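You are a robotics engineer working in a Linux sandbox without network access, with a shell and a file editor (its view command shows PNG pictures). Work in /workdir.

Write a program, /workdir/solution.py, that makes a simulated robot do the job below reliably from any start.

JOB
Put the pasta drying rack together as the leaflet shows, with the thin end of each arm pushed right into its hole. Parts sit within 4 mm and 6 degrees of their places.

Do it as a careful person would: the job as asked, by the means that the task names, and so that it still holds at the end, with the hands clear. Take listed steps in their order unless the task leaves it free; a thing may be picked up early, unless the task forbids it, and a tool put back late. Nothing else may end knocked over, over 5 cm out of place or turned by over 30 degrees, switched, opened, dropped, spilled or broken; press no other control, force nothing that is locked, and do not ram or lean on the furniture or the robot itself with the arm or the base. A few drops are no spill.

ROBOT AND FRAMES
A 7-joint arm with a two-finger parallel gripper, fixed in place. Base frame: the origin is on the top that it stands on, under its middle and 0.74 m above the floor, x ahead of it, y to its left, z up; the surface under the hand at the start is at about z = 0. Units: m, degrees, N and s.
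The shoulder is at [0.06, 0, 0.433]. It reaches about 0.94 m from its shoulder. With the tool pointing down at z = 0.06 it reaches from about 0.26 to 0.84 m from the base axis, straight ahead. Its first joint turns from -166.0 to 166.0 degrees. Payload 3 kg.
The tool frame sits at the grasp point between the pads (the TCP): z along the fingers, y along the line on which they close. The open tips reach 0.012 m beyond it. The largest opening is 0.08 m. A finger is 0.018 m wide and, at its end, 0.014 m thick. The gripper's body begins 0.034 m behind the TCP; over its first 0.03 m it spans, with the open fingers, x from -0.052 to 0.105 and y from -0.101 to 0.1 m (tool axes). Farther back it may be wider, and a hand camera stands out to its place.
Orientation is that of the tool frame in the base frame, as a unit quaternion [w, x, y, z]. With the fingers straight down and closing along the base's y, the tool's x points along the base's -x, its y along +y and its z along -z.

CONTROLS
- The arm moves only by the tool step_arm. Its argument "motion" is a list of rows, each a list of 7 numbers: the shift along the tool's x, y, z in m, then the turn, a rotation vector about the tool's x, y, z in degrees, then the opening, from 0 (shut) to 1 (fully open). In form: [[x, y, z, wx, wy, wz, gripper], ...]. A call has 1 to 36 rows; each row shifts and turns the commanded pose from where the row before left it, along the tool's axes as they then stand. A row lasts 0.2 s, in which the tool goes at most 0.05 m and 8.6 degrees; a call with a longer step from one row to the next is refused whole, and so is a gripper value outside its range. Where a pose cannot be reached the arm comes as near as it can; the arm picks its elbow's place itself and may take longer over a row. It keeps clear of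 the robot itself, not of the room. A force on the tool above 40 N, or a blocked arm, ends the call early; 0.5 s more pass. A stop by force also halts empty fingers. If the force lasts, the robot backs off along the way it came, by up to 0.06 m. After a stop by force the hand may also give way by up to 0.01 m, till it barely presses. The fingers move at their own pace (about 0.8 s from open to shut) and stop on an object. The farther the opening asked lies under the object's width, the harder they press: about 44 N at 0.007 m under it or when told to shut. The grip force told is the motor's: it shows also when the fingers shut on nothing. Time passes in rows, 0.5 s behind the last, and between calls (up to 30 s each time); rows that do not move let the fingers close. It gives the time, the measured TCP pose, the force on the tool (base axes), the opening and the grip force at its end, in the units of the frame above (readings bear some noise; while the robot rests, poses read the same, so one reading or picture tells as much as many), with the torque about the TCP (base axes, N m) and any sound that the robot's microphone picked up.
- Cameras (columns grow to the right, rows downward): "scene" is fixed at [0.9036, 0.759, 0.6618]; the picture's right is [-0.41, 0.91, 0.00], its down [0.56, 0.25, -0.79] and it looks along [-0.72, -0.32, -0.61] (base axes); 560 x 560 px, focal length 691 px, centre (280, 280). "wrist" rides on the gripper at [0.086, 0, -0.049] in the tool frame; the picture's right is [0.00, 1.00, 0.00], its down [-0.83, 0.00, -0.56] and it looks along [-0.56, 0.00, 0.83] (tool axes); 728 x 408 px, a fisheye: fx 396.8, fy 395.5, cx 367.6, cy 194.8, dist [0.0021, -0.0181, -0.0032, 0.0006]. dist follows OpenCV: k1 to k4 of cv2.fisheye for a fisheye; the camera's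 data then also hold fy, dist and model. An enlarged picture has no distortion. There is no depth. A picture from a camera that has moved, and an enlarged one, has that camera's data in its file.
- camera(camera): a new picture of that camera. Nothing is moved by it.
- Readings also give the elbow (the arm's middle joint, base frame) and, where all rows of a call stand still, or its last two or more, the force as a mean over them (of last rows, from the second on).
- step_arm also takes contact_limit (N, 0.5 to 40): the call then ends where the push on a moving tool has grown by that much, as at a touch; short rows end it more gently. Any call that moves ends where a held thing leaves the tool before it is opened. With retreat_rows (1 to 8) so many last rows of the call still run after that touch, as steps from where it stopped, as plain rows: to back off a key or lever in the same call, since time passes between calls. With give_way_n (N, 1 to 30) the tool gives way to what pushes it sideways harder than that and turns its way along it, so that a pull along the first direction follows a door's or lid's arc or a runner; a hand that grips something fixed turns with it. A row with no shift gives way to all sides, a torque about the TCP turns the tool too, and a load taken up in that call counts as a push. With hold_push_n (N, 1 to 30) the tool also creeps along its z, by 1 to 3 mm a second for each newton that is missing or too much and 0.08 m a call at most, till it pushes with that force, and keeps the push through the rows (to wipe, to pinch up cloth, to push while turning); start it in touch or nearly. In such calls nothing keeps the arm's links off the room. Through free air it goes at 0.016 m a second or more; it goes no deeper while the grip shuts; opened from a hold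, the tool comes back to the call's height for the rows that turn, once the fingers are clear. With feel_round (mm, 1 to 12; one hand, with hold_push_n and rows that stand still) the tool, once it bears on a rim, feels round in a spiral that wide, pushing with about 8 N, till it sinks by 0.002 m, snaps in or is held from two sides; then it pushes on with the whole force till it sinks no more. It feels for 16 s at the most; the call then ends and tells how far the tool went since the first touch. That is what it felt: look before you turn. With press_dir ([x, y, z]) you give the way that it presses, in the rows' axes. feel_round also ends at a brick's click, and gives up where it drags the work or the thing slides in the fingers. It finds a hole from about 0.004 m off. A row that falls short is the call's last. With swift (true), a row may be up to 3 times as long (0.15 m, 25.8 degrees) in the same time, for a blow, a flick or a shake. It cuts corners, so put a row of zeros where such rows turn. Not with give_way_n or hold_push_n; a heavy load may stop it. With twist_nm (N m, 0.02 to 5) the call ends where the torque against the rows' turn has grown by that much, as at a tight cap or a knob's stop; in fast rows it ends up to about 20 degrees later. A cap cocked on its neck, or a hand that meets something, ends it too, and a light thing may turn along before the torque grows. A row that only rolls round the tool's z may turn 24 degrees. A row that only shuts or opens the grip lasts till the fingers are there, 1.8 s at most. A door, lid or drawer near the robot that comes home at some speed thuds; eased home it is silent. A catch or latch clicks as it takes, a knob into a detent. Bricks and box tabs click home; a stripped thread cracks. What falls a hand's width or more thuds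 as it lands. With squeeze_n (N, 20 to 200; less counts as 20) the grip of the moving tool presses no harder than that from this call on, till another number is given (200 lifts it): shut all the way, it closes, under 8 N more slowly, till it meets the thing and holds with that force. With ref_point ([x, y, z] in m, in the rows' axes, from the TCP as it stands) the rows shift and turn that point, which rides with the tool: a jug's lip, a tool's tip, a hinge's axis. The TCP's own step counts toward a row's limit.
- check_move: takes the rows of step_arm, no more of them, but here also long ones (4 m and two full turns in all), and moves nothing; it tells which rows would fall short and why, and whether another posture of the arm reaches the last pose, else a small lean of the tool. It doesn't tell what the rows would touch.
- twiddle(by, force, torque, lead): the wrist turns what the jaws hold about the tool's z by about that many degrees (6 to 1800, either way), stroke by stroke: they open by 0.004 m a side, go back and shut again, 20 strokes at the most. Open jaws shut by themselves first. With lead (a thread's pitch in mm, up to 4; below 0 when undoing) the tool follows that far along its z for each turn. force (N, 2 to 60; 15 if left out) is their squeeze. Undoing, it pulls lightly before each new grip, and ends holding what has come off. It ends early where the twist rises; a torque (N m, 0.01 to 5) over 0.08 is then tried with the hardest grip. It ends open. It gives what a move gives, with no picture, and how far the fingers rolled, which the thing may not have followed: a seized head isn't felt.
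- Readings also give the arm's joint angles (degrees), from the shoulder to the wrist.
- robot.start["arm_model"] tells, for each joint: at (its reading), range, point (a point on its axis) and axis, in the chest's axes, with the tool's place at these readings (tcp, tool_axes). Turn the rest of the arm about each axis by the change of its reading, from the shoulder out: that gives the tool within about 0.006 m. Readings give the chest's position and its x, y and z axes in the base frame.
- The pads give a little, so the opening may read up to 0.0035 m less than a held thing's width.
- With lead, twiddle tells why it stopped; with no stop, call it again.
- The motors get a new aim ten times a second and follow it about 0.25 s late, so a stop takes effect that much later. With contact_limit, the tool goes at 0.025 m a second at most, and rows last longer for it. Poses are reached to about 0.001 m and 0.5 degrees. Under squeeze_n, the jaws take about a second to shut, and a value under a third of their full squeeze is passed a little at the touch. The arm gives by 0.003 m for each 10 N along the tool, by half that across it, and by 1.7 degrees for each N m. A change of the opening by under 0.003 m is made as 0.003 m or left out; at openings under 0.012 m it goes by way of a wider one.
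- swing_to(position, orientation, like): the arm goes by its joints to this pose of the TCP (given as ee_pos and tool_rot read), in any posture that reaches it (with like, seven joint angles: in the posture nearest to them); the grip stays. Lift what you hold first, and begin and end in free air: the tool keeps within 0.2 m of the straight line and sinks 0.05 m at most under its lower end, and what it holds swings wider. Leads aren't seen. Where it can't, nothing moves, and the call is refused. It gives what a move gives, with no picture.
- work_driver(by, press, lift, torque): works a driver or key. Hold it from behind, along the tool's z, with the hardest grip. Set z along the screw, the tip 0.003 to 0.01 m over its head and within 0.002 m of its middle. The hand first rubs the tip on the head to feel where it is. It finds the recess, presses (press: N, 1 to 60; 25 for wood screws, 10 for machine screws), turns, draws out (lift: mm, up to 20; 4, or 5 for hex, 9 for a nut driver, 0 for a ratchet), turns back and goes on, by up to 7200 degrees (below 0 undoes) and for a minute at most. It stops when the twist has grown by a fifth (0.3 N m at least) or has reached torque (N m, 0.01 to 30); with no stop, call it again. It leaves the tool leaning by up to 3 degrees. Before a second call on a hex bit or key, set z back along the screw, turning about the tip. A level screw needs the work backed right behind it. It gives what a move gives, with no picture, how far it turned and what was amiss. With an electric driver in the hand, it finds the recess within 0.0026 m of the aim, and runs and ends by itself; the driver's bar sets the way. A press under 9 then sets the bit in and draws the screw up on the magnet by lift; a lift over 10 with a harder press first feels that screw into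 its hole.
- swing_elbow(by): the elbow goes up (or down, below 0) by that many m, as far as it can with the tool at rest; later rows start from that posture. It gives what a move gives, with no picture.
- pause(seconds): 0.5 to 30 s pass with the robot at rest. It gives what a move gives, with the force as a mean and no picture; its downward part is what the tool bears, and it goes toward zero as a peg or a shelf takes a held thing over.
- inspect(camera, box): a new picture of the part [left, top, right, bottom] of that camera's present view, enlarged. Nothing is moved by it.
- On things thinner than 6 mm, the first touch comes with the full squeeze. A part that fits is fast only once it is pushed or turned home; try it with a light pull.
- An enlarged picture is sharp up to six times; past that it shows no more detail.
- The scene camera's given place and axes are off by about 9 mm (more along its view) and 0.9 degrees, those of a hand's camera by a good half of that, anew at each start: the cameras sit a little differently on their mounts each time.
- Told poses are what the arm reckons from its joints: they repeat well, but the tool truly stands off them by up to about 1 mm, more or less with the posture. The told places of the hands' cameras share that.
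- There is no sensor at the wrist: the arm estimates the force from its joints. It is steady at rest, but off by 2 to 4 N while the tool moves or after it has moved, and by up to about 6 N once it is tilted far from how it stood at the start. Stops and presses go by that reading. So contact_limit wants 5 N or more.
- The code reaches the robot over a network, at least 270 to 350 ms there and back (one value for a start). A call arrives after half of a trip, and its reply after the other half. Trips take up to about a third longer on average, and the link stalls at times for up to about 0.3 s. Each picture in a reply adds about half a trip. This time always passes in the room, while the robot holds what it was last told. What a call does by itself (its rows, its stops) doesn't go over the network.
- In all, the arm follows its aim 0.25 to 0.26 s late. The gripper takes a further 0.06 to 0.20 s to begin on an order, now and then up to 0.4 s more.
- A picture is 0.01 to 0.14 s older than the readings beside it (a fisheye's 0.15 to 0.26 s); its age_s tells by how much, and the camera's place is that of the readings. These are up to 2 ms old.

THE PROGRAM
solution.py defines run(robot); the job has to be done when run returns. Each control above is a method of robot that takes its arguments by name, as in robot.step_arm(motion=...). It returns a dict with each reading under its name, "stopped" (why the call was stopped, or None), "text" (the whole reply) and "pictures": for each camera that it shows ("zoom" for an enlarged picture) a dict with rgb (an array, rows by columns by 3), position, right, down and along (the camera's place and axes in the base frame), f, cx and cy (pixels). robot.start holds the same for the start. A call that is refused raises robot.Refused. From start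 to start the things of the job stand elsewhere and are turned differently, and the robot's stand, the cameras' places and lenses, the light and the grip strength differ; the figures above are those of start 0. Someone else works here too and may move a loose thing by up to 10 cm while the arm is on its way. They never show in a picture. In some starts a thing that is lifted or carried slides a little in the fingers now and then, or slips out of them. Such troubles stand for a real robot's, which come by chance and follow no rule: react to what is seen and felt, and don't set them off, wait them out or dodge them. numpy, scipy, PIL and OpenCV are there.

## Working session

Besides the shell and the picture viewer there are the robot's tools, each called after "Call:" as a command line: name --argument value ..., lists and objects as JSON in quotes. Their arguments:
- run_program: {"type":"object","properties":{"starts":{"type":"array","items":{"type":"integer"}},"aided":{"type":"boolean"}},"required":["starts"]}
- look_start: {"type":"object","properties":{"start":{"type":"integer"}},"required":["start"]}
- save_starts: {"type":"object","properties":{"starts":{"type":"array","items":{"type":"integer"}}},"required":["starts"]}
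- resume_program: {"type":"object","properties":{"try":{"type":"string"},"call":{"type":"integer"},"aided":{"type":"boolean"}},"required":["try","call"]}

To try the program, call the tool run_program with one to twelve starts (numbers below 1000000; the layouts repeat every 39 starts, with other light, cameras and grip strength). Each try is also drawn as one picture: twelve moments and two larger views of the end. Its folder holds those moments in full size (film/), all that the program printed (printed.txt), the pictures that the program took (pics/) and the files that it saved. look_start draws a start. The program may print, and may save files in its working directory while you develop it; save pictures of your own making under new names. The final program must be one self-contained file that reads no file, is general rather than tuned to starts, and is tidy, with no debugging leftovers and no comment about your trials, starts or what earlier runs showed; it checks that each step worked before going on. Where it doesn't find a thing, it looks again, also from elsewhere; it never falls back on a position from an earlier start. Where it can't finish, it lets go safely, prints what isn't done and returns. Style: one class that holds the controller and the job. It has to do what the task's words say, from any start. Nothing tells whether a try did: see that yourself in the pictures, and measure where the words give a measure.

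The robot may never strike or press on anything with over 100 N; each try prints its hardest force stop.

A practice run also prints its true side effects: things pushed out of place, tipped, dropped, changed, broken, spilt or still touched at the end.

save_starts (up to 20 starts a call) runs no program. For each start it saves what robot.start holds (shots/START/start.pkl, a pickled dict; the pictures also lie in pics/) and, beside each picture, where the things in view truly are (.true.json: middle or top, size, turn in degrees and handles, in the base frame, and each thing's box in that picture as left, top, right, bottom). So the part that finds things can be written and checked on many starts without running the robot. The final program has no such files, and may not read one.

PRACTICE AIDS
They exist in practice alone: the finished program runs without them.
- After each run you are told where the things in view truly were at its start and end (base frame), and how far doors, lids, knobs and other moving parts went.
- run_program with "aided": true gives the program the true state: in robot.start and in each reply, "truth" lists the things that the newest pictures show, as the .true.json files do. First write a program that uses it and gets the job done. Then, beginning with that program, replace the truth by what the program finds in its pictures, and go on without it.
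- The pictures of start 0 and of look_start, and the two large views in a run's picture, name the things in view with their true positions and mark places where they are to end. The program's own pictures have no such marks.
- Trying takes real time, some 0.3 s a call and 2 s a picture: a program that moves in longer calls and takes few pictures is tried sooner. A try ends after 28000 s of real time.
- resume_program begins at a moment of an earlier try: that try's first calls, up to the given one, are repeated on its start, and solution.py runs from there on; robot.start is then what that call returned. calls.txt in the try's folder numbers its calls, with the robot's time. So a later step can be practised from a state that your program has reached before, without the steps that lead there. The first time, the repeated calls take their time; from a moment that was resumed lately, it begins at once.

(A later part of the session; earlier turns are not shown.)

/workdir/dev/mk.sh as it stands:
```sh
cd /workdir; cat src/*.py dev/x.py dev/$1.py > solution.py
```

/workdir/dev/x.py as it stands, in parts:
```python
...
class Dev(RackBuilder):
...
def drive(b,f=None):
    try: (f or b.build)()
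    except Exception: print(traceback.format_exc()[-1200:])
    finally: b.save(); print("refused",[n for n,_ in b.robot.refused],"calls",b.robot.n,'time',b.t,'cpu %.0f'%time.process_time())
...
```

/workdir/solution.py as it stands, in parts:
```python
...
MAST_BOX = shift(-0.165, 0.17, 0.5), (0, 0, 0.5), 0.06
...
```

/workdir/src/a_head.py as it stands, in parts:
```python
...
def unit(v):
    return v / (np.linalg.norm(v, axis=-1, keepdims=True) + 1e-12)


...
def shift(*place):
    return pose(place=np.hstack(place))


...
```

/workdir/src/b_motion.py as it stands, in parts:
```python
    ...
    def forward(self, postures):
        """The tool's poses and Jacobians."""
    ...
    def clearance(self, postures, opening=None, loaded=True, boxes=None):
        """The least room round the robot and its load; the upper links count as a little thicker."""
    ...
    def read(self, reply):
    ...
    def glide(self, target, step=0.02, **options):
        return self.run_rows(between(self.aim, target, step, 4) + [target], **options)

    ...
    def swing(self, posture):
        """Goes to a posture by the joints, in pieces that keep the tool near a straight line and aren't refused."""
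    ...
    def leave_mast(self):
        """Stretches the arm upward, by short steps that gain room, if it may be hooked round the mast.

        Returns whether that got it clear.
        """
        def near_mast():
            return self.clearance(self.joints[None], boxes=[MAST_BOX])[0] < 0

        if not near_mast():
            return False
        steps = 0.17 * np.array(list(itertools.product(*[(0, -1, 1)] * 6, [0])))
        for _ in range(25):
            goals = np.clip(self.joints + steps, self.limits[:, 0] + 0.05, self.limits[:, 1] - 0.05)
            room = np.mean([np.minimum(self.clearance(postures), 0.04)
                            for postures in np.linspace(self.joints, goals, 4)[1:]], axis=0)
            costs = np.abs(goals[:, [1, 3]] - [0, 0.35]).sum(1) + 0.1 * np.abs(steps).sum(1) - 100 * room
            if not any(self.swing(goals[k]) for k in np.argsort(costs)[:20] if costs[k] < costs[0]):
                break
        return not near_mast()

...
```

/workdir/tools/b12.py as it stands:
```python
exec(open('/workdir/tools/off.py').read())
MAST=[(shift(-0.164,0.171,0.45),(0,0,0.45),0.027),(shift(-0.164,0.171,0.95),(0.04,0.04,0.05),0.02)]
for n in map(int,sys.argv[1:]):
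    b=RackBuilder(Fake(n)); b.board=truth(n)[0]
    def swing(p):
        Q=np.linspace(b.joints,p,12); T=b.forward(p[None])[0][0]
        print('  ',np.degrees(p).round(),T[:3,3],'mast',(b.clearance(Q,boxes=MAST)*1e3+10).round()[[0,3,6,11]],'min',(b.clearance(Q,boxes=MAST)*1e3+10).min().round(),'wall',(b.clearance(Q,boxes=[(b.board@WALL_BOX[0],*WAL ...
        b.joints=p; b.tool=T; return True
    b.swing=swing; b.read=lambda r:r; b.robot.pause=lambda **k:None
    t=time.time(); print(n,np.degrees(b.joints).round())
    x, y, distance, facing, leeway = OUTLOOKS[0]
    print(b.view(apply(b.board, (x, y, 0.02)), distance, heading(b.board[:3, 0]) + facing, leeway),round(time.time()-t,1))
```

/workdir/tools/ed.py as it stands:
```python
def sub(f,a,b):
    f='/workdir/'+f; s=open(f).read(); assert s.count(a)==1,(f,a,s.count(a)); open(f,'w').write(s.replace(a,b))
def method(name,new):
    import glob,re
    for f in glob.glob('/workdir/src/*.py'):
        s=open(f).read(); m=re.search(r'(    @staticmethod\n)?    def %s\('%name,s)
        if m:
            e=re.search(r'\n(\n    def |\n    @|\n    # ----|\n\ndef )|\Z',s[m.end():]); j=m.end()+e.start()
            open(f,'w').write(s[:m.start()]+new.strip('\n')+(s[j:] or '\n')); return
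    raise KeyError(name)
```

Call:
run_program --starts '[207,441]' --aided true

```text
start 207: the program ran to its end; ended at 68 s after 30 calls; force stops 0; side effects: none; picture: runs/056_start207/film.png
truly, at the start (base frame, m): rack foot middle [0.26, 0.536, 0.029], turned 49.0 degrees; rack post middle [0.031, 0.509, 0.025], turned 135.0 degrees; rack head middle [0.209, 0.709, 0.036], turned -122.0 degrees; rack arm middle [0.161, 0.43, 0.029], turned -41.0 degrees; rack arm middle [0.132, 0.396, 0.029], turned -41.0 degrees; rack arm middle [0.102, 0.362, 0.029], turned -41.0 degrees; rack arm middle [0.073, 0.328, 0.029], turned -41.0 degrees; rack arm middle [0.352, 0.649, 0.029], turned -41.0 degrees; rack arm middle [0.381, 0.683, 0.029], turned -41.0 degrees; rack arm middle [0.411, 0.717, 0.029], turned -41.0 degrees; rack arm middle [0.44, 0.751, 0.029], turned -41.0 degrees; drying rack leaflet middle [-0.163, 0.587, 0.133], turned 45.0 degrees
truly, at the end (base frame, m): rack foot middle [0.26, 0.536, 0.029], turned 49.0 degrees; rack post middle [0.031, 0.509, 0.025], turned 135.0 degrees; rack head middle [0.209, 0.709, 0.036], turned -122.0 degrees; rack arm middle [0.161, 0.43, 0.029], turned -41.0 degrees; rack arm middle [0.132, 0.396, 0.029], turned -41.0 degrees; rack arm middle [0.102, 0.362, 0.029], turned -41.0 degrees; rack arm middle [0.073, 0.328, 0.029], turned -41.0 degrees; rack arm middle [0.352, 0.649, 0.029], turned -41.0 degrees; rack arm middle [0.381, 0.683, 0.029], turned -41.0 degrees; rack arm middle [0.411, 0.717, 0.029], turned -41.0 degrees; rack arm middle [0.44, 0.751, 0.029], turned -41.0 degrees; drying rack board middle [0.222, 0.569, 0.014], turned 49.0 degrees; green t-shirt middle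 [0.111, 0.865, 0.032], its own corners (two of the hem, then the upper outer ends) [[0.171, 0.813, 0.001], [0.113, 0.858, 0.001], [0.146, 0.97, 0.001], [0.096, 0.772, 0.001]], the middle of its top edge [0.068, 0.94, 0.005], 21% lying open
missing {}
refused [] calls 30 time 66.7 cpu 27

start 441: the program ran to its end; ended at 144 s after 182 calls; force stops 0; side effects: none; picture: runs/056_start441/film.png
truly, at the start (base frame, m): rack foot middle [0.26, 0.536, 0.029], turned 49.0 degrees; rack post middle [0.031, 0.509, 0.025], turned 135.0 degrees; rack head middle [0.209, 0.709, 0.036], turned -122.0 degrees; rack arm middle [0.161, 0.43, 0.029], turned -41.0 degrees; rack arm middle [0.132, 0.396, 0.029], turned -41.0 degrees; rack arm middle [0.102, 0.362, 0.029], turned -41.0 degrees; rack arm middle [0.073, 0.328, 0.029], turned -41.0 degrees; rack arm middle [0.352, 0.649, 0.029], turned -41.0 degrees; rack arm middle [0.381, 0.683, 0.029], turned -41.0 degrees; rack arm middle [0.411, 0.717, 0.029], turned -41.0 degrees; rack arm middle [0.44, 0.751, 0.029], turned -41.0 degrees; drying rack leaflet middle [-0.163, 0.587, 0.133], turned 45.0 degrees
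truly, at the end (base frame, m): rack foot middle [0.26, 0.536, 0.029], turned 49.0 degrees; rack post middle [0.031, 0.509, 0.025], turned 135.0 degrees; rack head middle [0.209, 0.709, 0.036], turned -122.0 degrees; rack arm middle [0.161, 0.43, 0.029], turned -41.0 degrees; rack arm middle [0.132, 0.396, 0.029], turned -41.0 degrees; rack arm middle [0.102, 0.362, 0.029], turned -41.0 degrees; rack arm middle [0.073, 0.328, 0.029], turned -41.0 degrees; rack arm middle [0.352, 0.649, 0.029], turned -41.0 degrees; rack arm middle [0.381, 0.683, 0.029], turned -41.0 degrees; rack arm middle [0.411, 0.717, 0.029], turned -41.0 degrees; rack arm middle [0.44, 0.751, 0.029], turned -41.0 degrees; drying rack leaflet middle [-0.163, 0.587, 0.133], turned 45.0 degrees
Traceback (most recent call last):
  File "solution.py", line 1820, in drive
    try: (f or b.build)()
         ~~~~~~~~~~~~~~^^
  File "solution.py", line 1850, in job
    b.take_stock(); print('missing',b.missing())
    ~~~~~~~~~~~~^^
  File "solution.py", line 1807, in f
    r=getattr(RackBuilder,name)(s,*a,**k)
  File "solution.py", line 991, in take_stock
    raise RuntimeError("The foot can't be found.")
RuntimeError: The foot can't be found.

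refused [2, 2, 2, 2, 2, 2, 2, 2, 2, 2, 2, 2, 2, 2, 2, 2, 2, 2, 2, 2, 2, 2, 2, 2, 2, 2, 2, 2, 2, 2, 2, 2, 2, 2, 2, 2, 2, 2, 2, 2, 2, 2, 2, 2, 2, 2, 2, 2, 2, 2, 2, 2, 2, 2, 2, 2, 2, 2, 2, 2, 2, 2, 2, 2, 2, 2, 2, 2, 2, 2, 2, 2, 2, 2, 2, 2, 2, 2, 2, 2, 2, 2, 2, 2, 2, 2, 2, 2, 2, 2, 2, 2, 2, 2, 2, 2, 2, 2, 2, 2, 2, 2, 2, 2, 2, 2, 2, 2, 2, 2, 2, 2, 2, 2, 2, 2, 2, 2, 2, 2, 2, 2, 2, 2, 2, 2, 2, 2, 2, 2, 2, 2, 2, 2, 2, 2, 2, 2, 2, 2, 2, 2, 2, 2, 2, 2, 2, 2, 2, 2, 2, 2, 2, 2, 2, 2, 2, 2, 2, 2, 2, 2, 2, 2, 2, 2, 2, 2, 2, 2, 2, 2, 2, 2, 2, 2, 2, 2, 2, 2] calls 2 time 4.7 cpu 87
```

```bash
cd /workdir && cat > dev/hook.py <<'EOF'

def run(robot):
    b=Dev(robot)
    MAST=[(shift(-0.164,0.171,0.45),(0,0,0.45),0.027)]
    def state(t): print(t,np.degrees(b.joints).round(1),b.tool[:3,3].round(3)*1e3,'mast',(b.clearance(b.joints[None],boxes=MAST)*1e3+10).round())
    def sw(dq):
        p=b.joints+np.radians(dq); T=b.forward(p[None])[0][0]; x,y,z,w=Rotation.from_matrix(T[:3,:3]).as_quat().tolist()
        try: b.read(robot.swing_to(position=T[:3,3].tolist(),orientation=[w,x,y,z],like=np.degrees(p).tolist())); b.aim=b.tool.copy(); state('ok %s'%dq); return True
        except robot.Refused as e: print('refused',dq,(b.clearance(p[None],boxes=MAST)*1e3+10).round(),e)
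    def job():
        state('start')
        for d in ((-0.03,0,0),(0,0.03,0),(0,0,0.03),(-0.02,0.02,0),(0.02,0.02,0)):
            print(d,robot.check_move(motion=[[*(b.tool[:3,:3].T@d).tolist(),0,0,0,1]])['text'][:300])
        for dq in ([0,0,0,0,0,0,5],[0,0,0,-2,0,0,0],[0,-3,0,-3,0,0,0],[0,0,0,-30,0,0,0],[-10,-10,10,-25,-10,0,0]):
            if sw(dq): break
        for k in range(3):
            r=b.glide(shift(-0.01,0.01,0.01)@b.aim); state('glide %s'%r)
            if sw([0,0,0,-10,0,0,0]): break
    drive(b,job)
EOF
sh dev/mk.sh hook
```

```text
(no output)
```

Call:
run_program --starts '[441]' --aided true

```text
start 441: the program ran to its end; ended at 5 s after 8 calls; force stops 0; side effects: none; picture: runs/057_start441/film.png
truly, at the start (base frame, m): rack foot middle [0.26, 0.536, 0.029], turned 49.0 degrees; rack post middle [0.031, 0.509, 0.025], turned 135.0 degrees; rack head middle [0.209, 0.709, 0.036], turned -122.0 degrees; rack arm middle [0.161, 0.43, 0.029], turned -41.0 degrees; rack arm middle [0.132, 0.396, 0.029], turned -41.0 degrees; rack arm middle [0.102, 0.362, 0.029], turned -41.0 degrees; rack arm middle [0.073, 0.328, 0.029], turned -41.0 degrees; rack arm middle [0.352, 0.649, 0.029], turned -41.0 degrees; rack arm middle [0.381, 0.683, 0.029], turned -41.0 degrees; rack arm middle [0.411, 0.717, 0.029], turned -41.0 degrees; rack arm middle [0.44, 0.751, 0.029], turned -41.0 degrees; drying rack leaflet middle [-0.163, 0.587, 0.133], turned 45.0 degrees
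truly, at the end (base frame, m): rack foot middle [0.26, 0.536, 0.029], turned 49.0 degrees; rack post middle [0.031, 0.509, 0.025], turned 135.0 degrees; rack head middle [0.209, 0.709, 0.036], turned -122.0 degrees; rack arm middle [0.161, 0.43, 0.029], turned -41.0 degrees; rack arm middle [0.132, 0.396, 0.029], turned -41.0 degrees; rack arm middle [0.102, 0.362, 0.029], turned -41.0 degrees; rack arm middle [0.073, 0.328, 0.029], turned -41.0 degrees; rack arm middle [0.352, 0.649, 0.029], turned -41.0 degrees; rack arm middle [0.381, 0.683, 0.029], turned -41.0 degrees; rack arm middle [0.411, 0.717, 0.029], turned -41.0 degrees; rack arm middle [0.44, 0.751, 0.029], turned -41.0 degrees; drying rack leaflet middle [-0.163, 0.587, 0.133], turned 45.0 degrees
start [ 47.8 -49.2  74.3 158.3  59.4  57.9  72.6] [-88. 324. 281.] mast [-22.]
(-0.03, 0, 0) would fall short: row 1 (row 1: the arm would meet the robot's body; short by 0.019 m and 0.0 degrees; no clear posture reaches the last pose from here; it does with the tool turned by [-15.0, 0.0, 0.0] degrees about the base axes)
(0, 0.03, 0) every row is in reach
(0, 0, 0.03) every row is in reach
(-0.02, 0.02, 0) every row is in reach
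(0.02, 0.02, 0) every row is in reach
ok [0, 0, 0, 0, 0, 0, 5] [ 48.1 -48.3  74.  158.3  58.8  57.1  78.1] [-88. 324. 281.] mast [-23.]
glide True [ 47.1 -48.2  73.8 156.   57.2  58.4  79.4] [-97. 334. 290.] mast [-26.]
ok [0, 0, 0, -10, 0, 0, 0] [ 46.7 -49.2  74.  145.8  57.9  59.3  79.1] [-172.  374.  342.] mast [-6.]
refused [] calls 1 time 5.0 cpu 1
```

```bash
cd /workdir && python - <<'EOF'
exec(open('tools/ed.py').read())
sub('src/b_motion.py','''            if not any(self.swing(goals[k]) for k in np.argsort(costs)[:20] if costs[k] < costs[0]):
                break
''','''            better = [goals[k] for k in np.argsort(costs)[:20:4] if costs[k] < costs[0]]
            if not better:
                break
            if not any(self.swing(goal) for goal in better):
                self.glide(shift(0.015 * unit(self.aim[:3, 3])) @ self.aim, contact_limit=8)
''')
EOF
sh dev/mk.sh stock; grep -n "def leave_mast" -A24 src/b_motion.py
```

```text
281:    def leave_mast(self):
282-        """Stretches the arm upward, by short steps that gain room, if it may be hooked round the mast.
283-
284-        Returns whether that got it clear.
285-        """
286-        def near_mast():
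287-            return self.clearance(self.joints[None], boxes=[MAST_BOX])[0] < 0
288-
289-        if not near_mast():
290-            return False
291-        steps = 0.17 * np.array(list(itertools.product(*[(0, -1, 1)] * 6, [0])))
292-        for _ in range(25):
293-            goals = np.clip(self.joints + steps, self.limits[:, 0] + 0.05, self.limits[:, 1] - 0.05)
294-            room = np.mean([np.minimum(self.clearance(postures), 0.04)
295-                            for postures in np.linspace(self.joints, goals, 4)[1:]], axis=0)
296-            costs = np.abs(goals[:, [1, 3]] - [0, 0.35]).sum(1) + 0.1 * np.abs(steps).sum(1) - 100 * room
297-            better = [goals[k] for k in np.argsort(costs)[:20:4] if costs[k] < costs[0]]
298-            if not better:
299-                break
300-            if not any(self.swing(goal) for goal in better):
301-                self.glide(shift(0.015 * unit(self.aim[:3, 3])) @ self.aim, contact_limit=8)
302-        return not near_mast()
303-
304-    def go(self, strokes, costs, travel=None, **options):
305-        """Takes the tool to the start of the best stroke and lets it settle there.
```

Call:
run_program --starts '[441]' --aided true

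```text
start 441: the program ran to its end; ended at 60 s after 34 calls; force stops 0; side effects: none; picture: runs/058_start441/film.png
truly, at the start (base frame, m): rack foot middle [0.26, 0.536, 0.029], turned 49.0 degrees; rack post middle [0.031, 0.509, 0.025], turned 135.0 degrees; rack head middle [0.209, 0.709, 0.036], turned -122.0 degrees; rack arm middle [0.161, 0.43, 0.029], turned -41.0 degrees; rack arm middle [0.132, 0.396, 0.029], turned -41.0 degrees; rack arm middle [0.102, 0.362, 0.029], turned -41.0 degrees; rack arm middle [0.073, 0.328, 0.029], turned -41.0 degrees; rack arm middle [0.352, 0.649, 0.029], turned -41.0 degrees; rack arm middle [0.381, 0.683, 0.029], turned -41.0 degrees; rack arm middle [0.411, 0.717, 0.029], turned -41.0 degrees; rack arm middle [0.44, 0.751, 0.029], turned -41.0 degrees; drying rack leaflet middle [-0.163, 0.587, 0.133], turned 45.0 degrees
truly, at the end (base frame, m): rack foot middle [0.26, 0.536, 0.029], turned 49.0 degrees; rack post middle [0.031, 0.509, 0.025], turned 135.0 degrees; rack head middle [0.209, 0.709, 0.036], turned -122.0 degrees; rack arm middle [0.161, 0.43, 0.029], turned -41.0 degrees; rack arm middle [0.132, 0.396, 0.029], turned -41.0 degrees; rack arm middle [0.102, 0.362, 0.029], turned -41.0 degrees; rack arm middle [0.073, 0.328, 0.029], turned -41.0 degrees; rack arm middle [0.352, 0.649, 0.029], turned -41.0 degrees; rack arm middle [0.381, 0.683, 0.029], turned -41.0 degrees; rack arm middle [0.411, 0.717, 0.029], turned -41.0 degrees; rack arm middle [0.44, 0.751, 0.029], turned -41.0 degrees; drying rack board middle [0.222, 0.569, 0.014], turned 49.0 degrees; green t-shirt middle [0.111, 0.865, 0.032], its own corners (two of the hem, then the upper outer ends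) [[0.171, 0.813, 0.001], [0.113, 0.858, 0.001], [0.146, 0.97, 0.001], [0.096, 0.772, 0.001]], the middle of its top edge [0.068, 0.94, 0.005], 21% lying open
missing {}
refused [2, 2, 2, 2, 2] calls 29 time 59.1 cpu 29
```

```bash
cd /workdir && cut -c1-200 runs/058_start441/trace.txt | head -60
```

```text
[0 0s p0] take_stock
[2 4s p1]       rows 2 True err [0. 0. 0. 0. 0. 0.]
[2 4s p1]    refusedswing [ 48. -49.  74. 158.  59.  58.  73.] [ 48. -59.  74. 149.  50.  58.  73.] [-0.09  0.32  0.28] [-0.13  0.37  0.35]
[2 4s p1]       swing False err [0. 0. 0. 0. 0. 0.]
[2 4s p1]    refusedswing [ 48. -49.  74. 158.  59.  58.  73.] [ 48. -59.  74. 149.  59.  48.  73.] [-0.09  0.32  0.28] [-0.15  0.41  0.38]
[2 4s p1]       swing False err [0. 0. 0. 0. 0. 0.]
[2 4s p1]    refusedswing [ 48. -49.  74. 158.  59.  58.  73.] [ 48. -39.  84. 149.  50.  68.  73.] [-0.09  0.32  0.28] [-0.18  0.27  0.26]
[2 4s p1]       swing False err [0. 0. 0. 0. 0. 0.]
[2 4s p1]    refusedswing [ 48. -49.  74. 158.  59.  58.  73.] [ 48. -59.  74. 149.  69.  68.  73.] [-0.09  0.32  0.28] [-0.18  0.35  0.33]
[2 4s p1]       swing False err [0. 0. 0. 0. 0. 0.]
[2 4s p1]    refusedswing [ 48. -49.  74. 158.  59.  58.  73.] [ 48. -39.  84. 149.  59.  58.  73.] [-0.09  0.32  0.28] [-0.21  0.31  0.27]
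[2 4s p1]       swing False err [0. 0. 0. 0. 0. 0.]
[3 16s p1]       rows 2 True err [-0.2 -0.3  0.3  0.   0.   0. ]
[4 17s p1]       swing True err [ 0.5 -0.1 -0.3 -0.  -0.1 -0.3]
[5 18s p1]       swing True err [ 0.1  0.2  0.3  0.5  0.1 -0.1]
[6 20s p1]       swing True err [-0.2 -0.1 -0.6  0.   0.1  0.1]
[7 22s p1]       swing True err [-1.4 -0.2  0.1 -0.  -0.  -0.2]
[8 23s p1]       swing True err [-1.3 -0.9 -0.2  0.1  0.1 -0.2]
[9 26s p1]       swing True err [-0.2 -0.1 -0.4 -0.1  0.  -0.1]
[10 27s p1]       swing True err [ 0.9  0.2  0.5  0.2 -0.  -0.1]
[11 28s p1]       swing True err [ 0.4  0.2  0.7  0.2 -0.2 -0.1]
[12 30s p1]       swing True err [ 0.3  0.2  0.4 -0.   0.1 -0.3]
[13 31s p1]       swing True err [ 0.4 -0.4  0.1  0.1  0.1  0.1]
[14 33s p1]       swing True err [ 0.  -0.6 -0.2  0.3 -0.1  0.2]
[15 34s p1]       swing True err [ 0.4 -0.3  0.5  0.   0.1 -0.2]
[16 35s p1]       swing True err [ 0.9 -0.1 -0.3  0.1 -0.3 -0.2]
[17 37s p1]       swing True err [ 0.4 -0.5  0.1  0.2 -0.1  0. ]
[18 40s p1]       swing True err [ 0.  -0.7 -0.4  0.1 -0.  -0.1]
[19 43s p1]       swing True err [-1.6 -0.1  1.  -0.1 -0.   0.1]
[19 43s p1]       swing True err [-1.6 -0.1  1.  -0.1 -0.   0.1]
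[20 46s p1]       swing True err [-0.3 -0.7 -0.1 -0.1  0.1 -0.2]
[23 51s p2]       swing True err [ 0.7  0.   0.7  0.1  0.1 -0.1]
[26 55s p3]       swing True err [ 0.7  0.2  0.5  0.  -0.1 -0. ]
[27 58s p3]       swing True err [-0.7 -0.2  0.   0.1 -0.  -0.1]
[27 58s p3]       swing True err [-0.7 -0.2  0.   0.1 -0.  -0.1]
[29 59s p4]    stock ['foot', 'post', 'head'] 8 fixed set() set() mount [-0.8 11.7 -0.9  0.5 -0.4 -0.2]
REFUSED 2 it found no way there; nothing moved
REFUSED 2 it found no way there; nothing moved
REFUSED 2 it found no way there; nothing moved
REFUSED 2 it found no way there; nothing moved
REFUSED 2 it found no way there; nothing moved
```

```bash
cd /workdir && python - <<'EOF'
exec(open('tools/ed.py').read())
sub('src/b_motion.py','boxes=[MAST_BOX])[0] < 0','boxes=[MAST_BOX])[0] < -0.03')
sub('src/b_motion.py','''        Returns whether that got it clear.
''','''        Where the robot refuses such steps, the hand first glides outward. Returns whether the arm came clear.
''')
EOF
python tools/b12.py 207 404 | tail -4 | cut -c1-120; cat src/*.py > solution.py; awk 'length>120' solution.py; python -m pyflakes solution.py 2>&1 | head; python -c "import ast;ast.parse(open('solution.py').read())"; rm -rf bak/src_059; cp -r src bak/src_059; wc -l solution.py
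```

```text
True 11.3
404 [ 96. -20.  15. 150.   7.  50. 106.]
   [49. 22.  8. 94. 21. 83. 48.] [0.332 0.539 0.394] mast [ -9.  94. 112. 196.] min -9.0 wall 180.0 all -51.0
True 0.1
python3.13: No module named pyflakes
1746 solution.py
```

Call:
run_program --starts '[207,441,212,213,214,215,216,217,218,219,220,221]'

```text
start 207: the program ran to its end; ended at 798 s after 333 calls; force stops 0; side effects: none; picture: runs/059_start207/film.png
truly, at the start (base frame, m): rack foot middle [0.26, 0.536, 0.029], turned 49.0 degrees; rack post middle [0.031, 0.509, 0.025], turned 135.0 degrees; rack head middle [0.209, 0.709, 0.036], turned -122.0 degrees; rack arm middle [0.161, 0.43, 0.029], turned -41.0 degrees; rack arm middle [0.132, 0.396, 0.029], turned -41.0 degrees; rack arm middle [0.102, 0.362, 0.029], turned -41.0 degrees; rack arm middle [0.073, 0.328, 0.029], turned -41.0 degrees; rack arm middle [0.352, 0.649, 0.029], turned -41.0 degrees; rack arm middle [0.381, 0.683, 0.029], turned -41.0 degrees; rack arm middle [0.411, 0.717, 0.029], turned -41.0 degrees; rack arm middle [0.44, 0.751, 0.029], turned -41.0 degrees; drying rack leaflet middle [-0.163, 0.587, 0.133], turned 45.0 degrees
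truly, at the end (base frame, m): rack foot middle [0.26, 0.536, 0.029], turned 49.0 degrees; rack post middle [0.26, 0.536, 0.136], turned 139.0 degrees; rack head middle [0.26, 0.536, 0.25], turned 139.0 degrees; rack arm middle [0.185, 0.6, 0.262], turned 140.0 degrees; rack arm middle [0.254, 0.634, 0.262], turned 93.0 degrees; rack arm middle [0.357, 0.543, 0.262], turned 4.0 degrees; rack arm middle [0.268, 0.438, 0.263], turned -85.0 degrees; rack arm middle [0.196, 0.462, 0.262], turned -130.0 degrees; rack arm middle [0.323, 0.61, 0.262], turned 49.0 degrees; rack arm middle [0.335, 0.473, 0.262], turned -39.0 degrees; rack arm middle [0.162, 0.53, 0.262], turned -177.0 degrees
The rack is put together.

start 441: the program ran to its end; ended at 842 s after 355 calls; force stops 0; side effects: none; picture: runs/059_start441/film.png
truly, at the start (base frame, m): rack foot middle [0.26, 0.536, 0.029], turned 49.0 degrees; rack post middle [0.031, 0.509, 0.025], turned 135.0 degrees; rack head middle [0.209, 0.709, 0.036], turned -122.0 degrees; rack arm middle [0.161, 0.43, 0.029], turned -41.0 degrees; rack arm middle [0.132, 0.396, 0.029], turned -41.0 degrees; rack arm middle [0.102, 0.362, 0.029], turned -41.0 degrees; rack arm middle [0.073, 0.328, 0.029], turned -41.0 degrees; rack arm middle [0.352, 0.649, 0.029], turned -41.0 degrees; rack arm middle [0.381, 0.683, 0.029], turned -41.0 degrees; rack arm middle [0.411, 0.717, 0.029], turned -41.0 degrees; rack arm middle [0.44, 0.751, 0.029], turned -41.0 degrees; drying rack leaflet middle [-0.163, 0.587, 0.133], turned 45.0 degrees
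truly, at the end (base frame, m): rack foot middle [0.26, 0.536, 0.029], turned 49.0 degrees; rack post middle [0.26, 0.536, 0.136], turned 139.0 degrees; rack head middle [0.261, 0.536, 0.25], turned 139.0 degrees; rack arm middle [0.187, 0.6, 0.262], turned 139.0 degrees; rack arm middle [0.325, 0.609, 0.262], turned 48.0 degrees; rack arm middle [0.358, 0.542, 0.262], turned 4.0 degrees; rack arm middle [0.267, 0.438, 0.262], turned -86.0 degrees; rack arm middle [0.334, 0.471, 0.262], turned -41.0 degrees; rack arm middle [0.197, 0.462, 0.262], turned -131.0 degrees; rack arm middle [0.253, 0.634, 0.262], turned 95.0 degrees; rack arm middle [0.163, 0.529, 0.262], turned -176.0 degrees
The arm isn't where it was.
The rack is put together.

start 212: the program ran to its end; ended at 706 s after 292 calls; force stops 0; side effects: none; picture: runs/059_start212/film.png
truly, at the start (base frame, m): rack foot middle [0.577, 0.235, 0.029], turned 1.0 degrees; rack post middle [0.405, 0.387, 0.025], turned 86.0 degrees; rack head middle [0.624, 0.389, 0.036], turned -34.0 degrees; rack arm middle [0.433, 0.238, 0.029], turned -89.0 degrees; rack arm middle [0.388, 0.237, 0.029], turned -89.0 degrees; rack arm middle [0.343, 0.236, 0.029], turned -89.0 degrees; rack arm middle [0.298, 0.235, 0.029], turned -89.0 degrees; rack arm middle [0.723, 0.243, 0.029], turned -89.0 degrees; rack arm middle [0.768, 0.243, 0.029], turned -89.0 degrees; rack arm middle [0.813, 0.244, 0.029], turned -89.0 degrees; rack arm middle [0.858, 0.245, 0.029], turned -89.0 degrees; drying rack board middle [0.577, 0.285, 0.014], turned 1.0 degrees; drying rack leaflet middle [0.309, 0.565, 0.133], turned -2.0 degrees
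truly, at the end (base frame, m): rack foot middle [0.577, 0.235, 0.029], turned 1.0 degrees; rack post middle [0.577, 0.235, 0.136], turned 91.0 degrees; rack head middle [0.577, 0.235, 0.25], turned -89.0 degrees; rack arm middle [0.576, 0.332, 0.262], turned 90.0 degrees; rack arm middle [0.645, 0.306, 0.262], turned 46.0 degrees; rack arm middle [0.511, 0.163, 0.262], turned -133.0 degrees; rack arm middle [0.507, 0.303, 0.262], turned 136.0 degrees; rack arm middle [0.479, 0.233, 0.262], turned -179.0 degrees; rack arm middle [0.675, 0.237, 0.262], turned 1.0 degrees; rack arm middle [0.58, 0.137, 0.262], turned -89.0 degrees; rack arm middle [0.648, 0.167, 0.262], turned -44.0 degrees
The rack is put together.

start 213: the program ran to its end; ended at 637 s after 270 calls; force stops 0; side effects: none; picture: runs/059_start213/film.png
truly, at the start (base frame, m): rack foot middle [0.236, 0.495, 0.029], turned 177.0 degrees; rack post middle [0.405, 0.68, 0.025], turned 3.0 degrees; rack head middle [0.446, 0.368, 0.036], turned -175.0 degrees; rack arm middle [0.256, 0.651, 0.029], turned -179.0 degrees; rack arm middle [0.254, 0.696, 0.029], turned -179.0 degrees; rack arm middle [0.253, 0.741, 0.029], turned -179.0 degrees; rack arm middle [0.252, 0.786, 0.029], turned -179.0 degrees; rack arm middle [0.263, 0.361, 0.029], turned -179.0 degrees; rack arm middle [0.264, 0.316, 0.029], turned -179.0 degrees; rack arm middle [0.265, 0.271, 0.029], turned -179.0 degrees; rack arm middle [0.266, 0.226, 0.029], turned -179.0 degrees; green t-shirt middle [0.583, 0.359, 0.032], its own corners (two of the hem, then the upper outer ends) [[0.504, 0.355, 0.001], [0.576, 0.363, 0.001], [0.632, 0.261, 0.001], [0.528, 0.436, 0.001]], the middle of its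 top edge [0.667, 0.337, 0.005], 21% lying open; drying rack board middle [0.304, 0.508, 0.014], turned -89.0 degrees
truly, at the end (base frame, m): rack foot middle [0.236, 0.495, 0.029], turned 177.0 degrees; rack post middle [0.236, 0.495, 0.136], turned 177.0 degrees; rack head middle [0.236, 0.495, 0.25], turned 177.0 degrees; rack arm middle [0.334, 0.49, 0.262], turned -3.0 degrees; rack arm middle [0.242, 0.592, 0.262], turned 87.0 degrees; rack arm middle [0.138, 0.501, 0.262], turned 176.0 degrees; rack arm middle [0.23, 0.397, 0.262], turned -94.0 degrees; rack arm middle [0.163, 0.43, 0.262], turned -139.0 degrees; rack arm middle [0.309, 0.56, 0.262], turned 42.0 degrees; rack arm middle [0.172, 0.568, 0.262], turned 131.0 degrees; rack arm middle [0.301, 0.422, 0.262], turned -49.0 degrees
The rack is put together.

start 214: the program ran to its end; ended at 682 s after 273 calls; force stops 0; side effects: none; picture: runs/059_start214/film.png
truly, at the start (base frame, m): rack foot middle [0.554, 0.196, 0.029], turned -1.0 degrees; rack post middle [0.387, 0.355, 0.025], turned 87.0 degrees; rack head middle [0.69, 0.364, 0.036], turned -79.0 degrees; rack arm middle [0.41, 0.204, 0.029], turned -91.0 degrees; rack arm middle [0.365, 0.205, 0.029], turned -91.0 degrees; rack arm middle [0.32, 0.206, 0.029], turned -91.0 degrees; rack arm middle [0.275, 0.207, 0.029], turned -91.0 degrees; rack arm middle [0.7, 0.198, 0.029], turned -91.0 degrees; rack arm middle [0.745, 0.197, 0.029], turned -91.0 degrees; rack arm middle [0.789, 0.196, 0.029], turned -91.0 degrees; rack arm middle [0.834, 0.195, 0.029], turned -91.0 degrees; drying rack leaflet middle [0.3, 0.53, 0.133], turned 0.0 degrees; drying rack board middle [0.555, 0.246, 0.014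], turned -1.0 degrees
truly, at the end (base frame, m): rack foot middle [0.554, 0.196, 0.029], turned -1.0 degrees; rack post middle [0.554, 0.196, 0.136], turned 89.0 degrees; rack head middle [0.554, 0.196, 0.25], turned -91.0 degrees; rack arm middle [0.456, 0.198, 0.262], turned 179.0 degrees; rack arm middle [0.487, 0.266, 0.262], turned 134.0 degrees; rack arm middle [0.485, 0.127, 0.262], turned -135.0 degrees; rack arm middle [0.625, 0.263, 0.262], turned 44.0 degrees; rack arm middle [0.652, 0.193, 0.262], turned -2.0 degrees; rack arm middle [0.552, 0.098, 0.262], turned -91.0 degrees; rack arm middle [0.557, 0.294, 0.262], turned 89.0 degrees; rack arm middle [0.621, 0.125, 0.262], turned -46.0 degrees
The rack is put together.

start 215: the program ran to its end; ended at 1612 s after 577 calls; force stops 0; side effects: none; picture: runs/059_start215/film.png
truly, at the start (base frame, m): rack foot middle [0.255, 0.5, 0.029], turned -90.0 degrees; rack post middle [0.41, 0.67, 0.025], turned 2.0 degrees; rack head middle [0.401, 0.271, 0.036], turned 110.0 degrees; rack arm middle [0.26, 0.644, 0.029], turned 180.0 degrees; rack arm middle [0.26, 0.689, 0.029], turned 180.0 degrees; rack arm middle [0.26, 0.734, 0.029], turned 180.0 degrees; rack arm middle [0.26, 0.779, 0.029], turned 180.0 degrees; rack arm middle [0.26, 0.354, 0.029], turned 180.0 degrees; rack arm middle [0.26, 0.309, 0.029], turned 180.0 degrees; rack arm middle [0.26, 0.264, 0.029], turned 180.0 degrees; rack arm middle [0.26, 0.219, 0.029], turned 180.0 degrees
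truly, at the end (base frame, m): rack foot middle [0.255, 0.5, 0.029], turned -90.0 degrees; rack post middle [0.255, 0.5, 0.136], turned -180.0 degrees; rack head middle [0.256, 0.5, 0.25], turned 90.0 degrees; rack arm middle [0.461, 0.732, 0.005], turned 90.0 degrees; rack arm middle [0.256, 0.598, 0.262], turned 89.0 degrees; rack arm middle [0.325, 0.568, 0.262], turned 45.0 degrees; rack arm middle [0.186, 0.432, 0.262], turned -136.0 degrees; rack arm middle [0.158, 0.501, 0.262], turned 179.0 degrees; rack arm middle [0.353, 0.5, 0.262], turned 0.0 degrees; rack arm middle [0.186, 0.569, 0.262], turned 135.0 degrees; rack arm middle [0.257, 0.402, 0.262], turned -89.0 degrees; drying rack board middle [0.305, 0.5, 0.014], turned -90.0 degrees
The arm slipped out of the fingers.
The arm isn't where it was.
The arm slipped out of the fingers.
No loose arm can be taken.
No loose arm can be taken.
No loose arm can be taken.
No loose arm can be taken.
No loose arm can be taken.
No loose arm can be taken.
No loose arm can be taken.
No loose arm can be taken.
No loose arm can be taken.
No loose arm can be taken.
No loose arm can be taken.
No loose arm can be taken.
No loose arm can be taken.
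No loose arm can be taken.
Not done: 1 of the 8 arms are not seen right in their holes.

start 216: the program ran to its end; ended at 674 s after 280 calls; force stops 0; side effects: none; picture: runs/059_start216/film.png
truly, at the start (base frame, m): rack foot middle [0.482, -0.266, 0.029], turned -48.0 degrees; rack post middle [0.482, -0.036, 0.025], turned 35.0 degrees; rack head middle [0.599, -0.162, 0.036], turned -74.0 degrees; rack arm middle [0.388, -0.156, 0.029], turned -138.0 degrees; rack arm middle [0.358, -0.122, 0.029], turned -138.0 degrees; rack arm middle [0.328, -0.089, 0.029], turned -138.0 degrees; rack arm middle [0.298, -0.056, 0.029], turned -138.0 degrees; rack arm middle [0.583, -0.371, 0.029], turned -138.0 degrees; rack arm middle [0.614, -0.404, 0.029], turned -138.0 degrees; rack arm middle [0.644, -0.437, 0.029], turned -138.0 degrees; rack arm middle [0.674, -0.471, 0.029], turned -138.0 degrees; drying rack board middle [0.519, -0.232, 0.014], turned -48.0 degrees
truly, at the end (base frame, m): rack foot middle [0.482, -0.266, 0.029], turned -48.0 degrees; rack post middle [0.482, -0.266, 0.136], turned 42.0 degrees; rack head middle [0.482, -0.266, 0.25], turned -138.0 degrees; rack arm middle [0.409, -0.332, 0.262], turned -138.0 degrees; rack arm middle [0.384, -0.261, 0.262], turned 177.0 degrees; rack arm middle [0.489, -0.169, 0.262], turned 85.0 degrees; rack arm middle [0.579, -0.272, 0.262], turned -3.0 degrees; rack arm middle [0.546, -0.34, 0.262], turned -49.0 degrees; rack arm middle [0.554, -0.201, 0.262], turned 42.0 degrees; rack arm middle [0.416, -0.195, 0.262], turned 133.0 degrees; rack arm middle [0.476, -0.364, 0.262], turned -93.0 degrees
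The rack is put together.

start 217: the program ran to its end; ended at 732 s after 311 calls; force stops 0; side effects: none; picture: runs/059_start217/film.png
truly, at the start (base frame, m): rack foot middle [0.526, 0.242, 0.029], turned 1.0 degrees; rack post middle [0.354, 0.395, 0.025], turned 86.0 degrees; rack head middle [0.598, 0.404, 0.036], turned 168.0 degrees; rack arm middle [0.382, 0.245, 0.029], turned -89.0 degrees; rack arm middle [0.337, 0.245, 0.029], turned -89.0 degrees; rack arm middle [0.292, 0.244, 0.029], turned -89.0 degrees; rack arm middle [0.247, 0.244, 0.029], turned -89.0 degrees; rack arm middle [0.672, 0.248, 0.029], turned -89.0 degrees; rack arm middle [0.717, 0.249, 0.029], turned -89.0 degrees; rack arm middle [0.762, 0.249, 0.029], turned -89.0 degrees; rack arm middle [0.807, 0.25, 0.029], turned -89.0 degrees; drying rack leaflet middle [0.229, 0.577, 0.133], turned 1.0 degrees; drying rack board middle [0.526, 0.292, 0.014], turned 1.0 degrees
truly, at the end (base frame, m): rack foot middle [0.526, 0.242, 0.029], turned 1.0 degrees; rack post middle [0.526, 0.242, 0.136], turned 91.0 degrees; rack head middle [0.527, 0.242, 0.25], turned -179.0 degrees; rack arm middle [0.525, 0.34, 0.262], turned 91.0 degrees; rack arm middle [0.458, 0.172, 0.262], turned -134.0 degrees; rack arm middle [0.595, 0.312, 0.262], turned 46.0 degrees; rack arm middle [0.456, 0.31, 0.262], turned 136.0 degrees; rack arm middle [0.53, 0.144, 0.262], turned -88.0 degrees; rack arm middle [0.624, 0.246, 0.262], turned 3.0 degrees; rack arm middle [0.429, 0.24, 0.262], turned -179.0 degrees; rack arm middle [0.597, 0.175, 0.262], turned -43.0 degrees
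The rack is put together.

start 218: the program ran to its end; ended at 851 s after 351 calls; force stops 0; side effects: none; picture: runs/059_start218/film.png
truly, at the start (base frame, m): rack foot middle [0.6, 0.152, 0.029], turned 1.0 degrees; rack post middle [0.428, 0.304, 0.025], turned 88.0 degrees; rack head middle [0.715, 0.31, 0.036], turned 127.0 degrees; rack arm middle [0.456, 0.155, 0.029], turned -89.0 degrees; rack arm middle [0.411, 0.154, 0.029], turned -89.0 degrees; rack arm middle [0.366, 0.153, 0.029], turned -89.0 degrees; rack arm middle [0.321, 0.153, 0.029], turned -89.0 degrees; rack arm middle [0.746, 0.159, 0.029], turned -89.0 degrees; rack arm middle [0.791, 0.16, 0.029], turned -89.0 degrees; rack arm middle [0.836, 0.161, 0.029], turned -89.0 degrees; rack arm middle [0.881, 0.162, 0.029], turned -89.0 degrees; drying rack board middle [0.6, 0.202, 0.014], turned 1.0 degrees
truly, at the end (base frame, m): rack foot middle [0.601, 0.152, 0.029], turned 1.0 degrees; rack post middle [0.601, 0.152, 0.136], turned 91.0 degrees; rack head middle [0.601, 0.152, 0.25], turned 91.0 degrees; rack arm middle [0.67, 0.222, 0.262], turned 45.0 degrees; rack arm middle [0.598, 0.251, 0.262], turned 91.0 degrees; rack arm middle [0.533, 0.082, 0.262], turned -134.0 degrees; rack arm middle [0.671, 0.084, 0.262], turned -45.0 degrees; rack arm middle [0.699, 0.154, 0.262], turned 1.0 degrees; rack arm middle [0.503, 0.15, 0.262], turned -179.0 degrees; rack arm middle [0.602, 0.055, 0.262], turned -90.0 degrees; rack arm middle [0.531, 0.221, 0.262], turned 136.0 degrees
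The arm slipped out of the fingers.
The arm slipped out of the fingers.
The arm slipped out of the fingers.
The rack is put together.

start 219: the program ran to its end; ended at 682 s after 317 calls; force stops 0; side effects: none; picture: runs/059_start219/film.png
truly, at the start (base frame, m): rack foot middle [0.485, 0.206, 0.029], turned -132.0 degrees; rack post middle [0.714, 0.23, 0.025], turned -46.0 degrees; rack head middle [0.547, 0.048, 0.036], turned 112.0 degrees; rack arm middle [0.585, 0.311, 0.029], turned 138.0 degrees; rack arm middle [0.615, 0.344, 0.029], turned 138.0 degrees; rack arm middle [0.645, 0.378, 0.029], turned 138.0 degrees; rack arm middle [0.675, 0.412, 0.029], turned 138.0 degrees; rack arm middle [0.392, 0.095, 0.029], turned 138.0 degrees; rack arm middle [0.362, 0.061, 0.029], turned 138.0 degrees; rack arm middle [0.332, 0.027, 0.029], turned 138.0 degrees; rack arm middle [0.302, -0.006, 0.029], turned 138.0 degrees; drying rack board middle [0.523, 0.173, 0.014], turned -132.0 degrees; drying rack leaflet middle [0.87, 0.12, 0.133], turned -135.0 degrees
truly, at the end (base frame, m): rack foot middle [0.485, 0.206, 0.029], turned -132.0 degrees; rack post middle [0.486, 0.206, 0.136], turned 138.0 degrees; rack head middle [0.485, 0.207, 0.25], turned -132.0 degrees; rack arm middle [0.412, 0.272, 0.262], turned 138.0 degrees; rack arm middle [0.583, 0.211, 0.262], turned 3.0 degrees; rack arm middle [0.551, 0.279, 0.262], turned 47.0 degrees; rack arm middle [0.481, 0.304, 0.262], turned 92.0 degrees; rack arm middle [0.42, 0.133, 0.262], turned -131.0 degrees; rack arm middle [0.558, 0.141, 0.262], turned -42.0 degrees; rack arm middle [0.388, 0.202, 0.262], turned -177.0 degrees; rack arm middle [0.49, 0.109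, 0.262], turned -87.0 degrees
The head isn't where it was.
The head isn't where it was.
The rack is put together.

start 220: the program ran to its end; ended at 652 s after 289 calls; force stops 0; side effects: none; picture: runs/059_start220/film.png
truly, at the start (base frame, m): rack foot middle [0.255, 0.353, 0.029], turned -89.0 degrees; rack post middle [0.406, 0.526, 0.025], turned 0.0 degrees; rack head middle [0.416, 0.193, 0.036], turned -130.0 degrees; rack arm middle [0.257, 0.497, 0.029], turned -179.0 degrees; rack arm middle [0.256, 0.542, 0.029], turned -179.0 degrees; rack arm middle [0.255, 0.587, 0.029], turned -179.0 degrees; rack arm middle [0.254, 0.632, 0.029], turned -179.0 degrees; rack arm middle [0.262, 0.207, 0.029], turned -179.0 degrees; rack arm middle [0.263, 0.162, 0.029], turned -179.0 degrees; rack arm middle [0.264, 0.117, 0.029], turned -179.0 degrees; rack arm middle [0.265, 0.072, 0.029], turned -179.0 degrees; green t-shirt middle [0.583, 0.259, 0.032], its own corners (two of the hem, then the upper outer ends) [[0.504, 0.255, 0.001], [0.576, 0.263, 0.001], [0.632, 0.161, 0.001], [0.528, 0.336, 0.001]], the middle of its top edge [0.667, 0.237, 0.005], 21% lying open; red tea towel middle [0.41, -0.123, 0.02], its own corners [[0.519, -0.047, 0.001], [0.466, -0.146, 0.001], [0.463, -0.158, 0.013], [0.323, -0.085, 0.006]], 22% lying open; drying rack board middle [0.305, 0.354, 0.014], turned -89.0 degrees
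truly, at the end (base frame, m): rack foot middle [0.255, 0.353, 0.029], turned -89.0 degrees; rack post middle [0.255, 0.353, 0.136], turned -179.0 degrees; rack head middle [0.254, 0.353, 0.25], turned -89.0 degrees; rack arm middle [0.253, 0.451, 0.262], turned 91.0 degrees; rack arm middle [0.325, 0.285, 0.262], turned -43.0 degrees; rack arm middle [0.184, 0.421, 0.262], turned 136.0 degrees; rack arm middle [0.322, 0.423, 0.262], turned 46.0 degrees; rack arm middle [0.257, 0.255, 0.262], turned -88.0 degrees; rack arm middle [0.157, 0.351, 0.262], turned -178.0 degrees; rack arm middle [0.352, 0.355, 0.262], turned 1.0 degrees; rack arm middle [0.187, 0.282, 0.262], turned -133.0 degrees
The rack is put together.

start 221: the program ran to its end; ended at 766 s after 310 calls; force stops 0; side effects: none; picture: runs/059_start221/film.png
truly, at the start (base frame, m): rack foot middle [0.158, -0.49, 0.029], turned 102.0 degrees; rack post middle [0.282, -0.325, 0.025], turned -42.0 degrees; rack head middle [0.325, -0.566, 0.036], turned -91.0 degrees; rack arm middle [0.133, -0.357, 0.029], turned -177.0 degrees; rack arm middle [0.131, -0.312, 0.029], turned -177.0 degrees; rack arm middle [0.129, -0.267, 0.029], turned -177.0 degrees; rack arm middle [0.127, -0.222, 0.029], turned -177.0 degrees; rack arm middle [0.146, -0.647, 0.029], turned -177.0 degrees; rack arm middle [0.148, -0.692, 0.029], turned -177.0 degrees; rack arm middle [0.15, -0.737, 0.029], turned -177.0 degrees; rack arm middle [0.153, -0.782, 0.029], turned -177.0 degrees; drying rack board middle [0.185, -0.499, 0.014], turned -87.0 degrees; drying rack leaflet middle [0.474, -0.278, 0.133], turned -92.0 degrees; green t-shirt middle [0.483, -0.69, 0.032], its own corners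 (two of the hem, then the upper outer ends) [[0.404, -0.695, 0.001], [0.476, -0.686, 0.001], [0.533, -0.789, 0.001], [0.429, -0.614, 0.001]], the middle of its top edge [0.567, -0.713, 0.005], 21% lying open
truly, at the end (base frame, m): rack foot middle [0.158, -0.49, 0.029], turned 102.0 degrees; rack post middle [0.158, -0.49, 0.136], turned 12.0 degrees; rack head middle [0.158, -0.49, 0.25], turned -78.0 degrees; rack arm middle [0.062, -0.511, 0.262], turned -168.0 degrees; rack arm middle [0.253, -0.468, 0.262], turned 13.0 degrees; rack arm middle [0.075, -0.437, 0.262], turned 147.0 degrees; rack arm middle [0.211, -0.407, 0.262], turned 57.0 degrees; rack arm middle [0.105, -0.572, 0.262], turned -122.0 degrees; rack arm middle [0.18, -0.585, 0.262], turned -77.0 degrees; rack arm middle [0.136, -0.394, 0.262], turned 103.0 degrees; rack arm middle [0.24, -0.542, 0.262], turned -33.0 degrees
The rack is put together.
```

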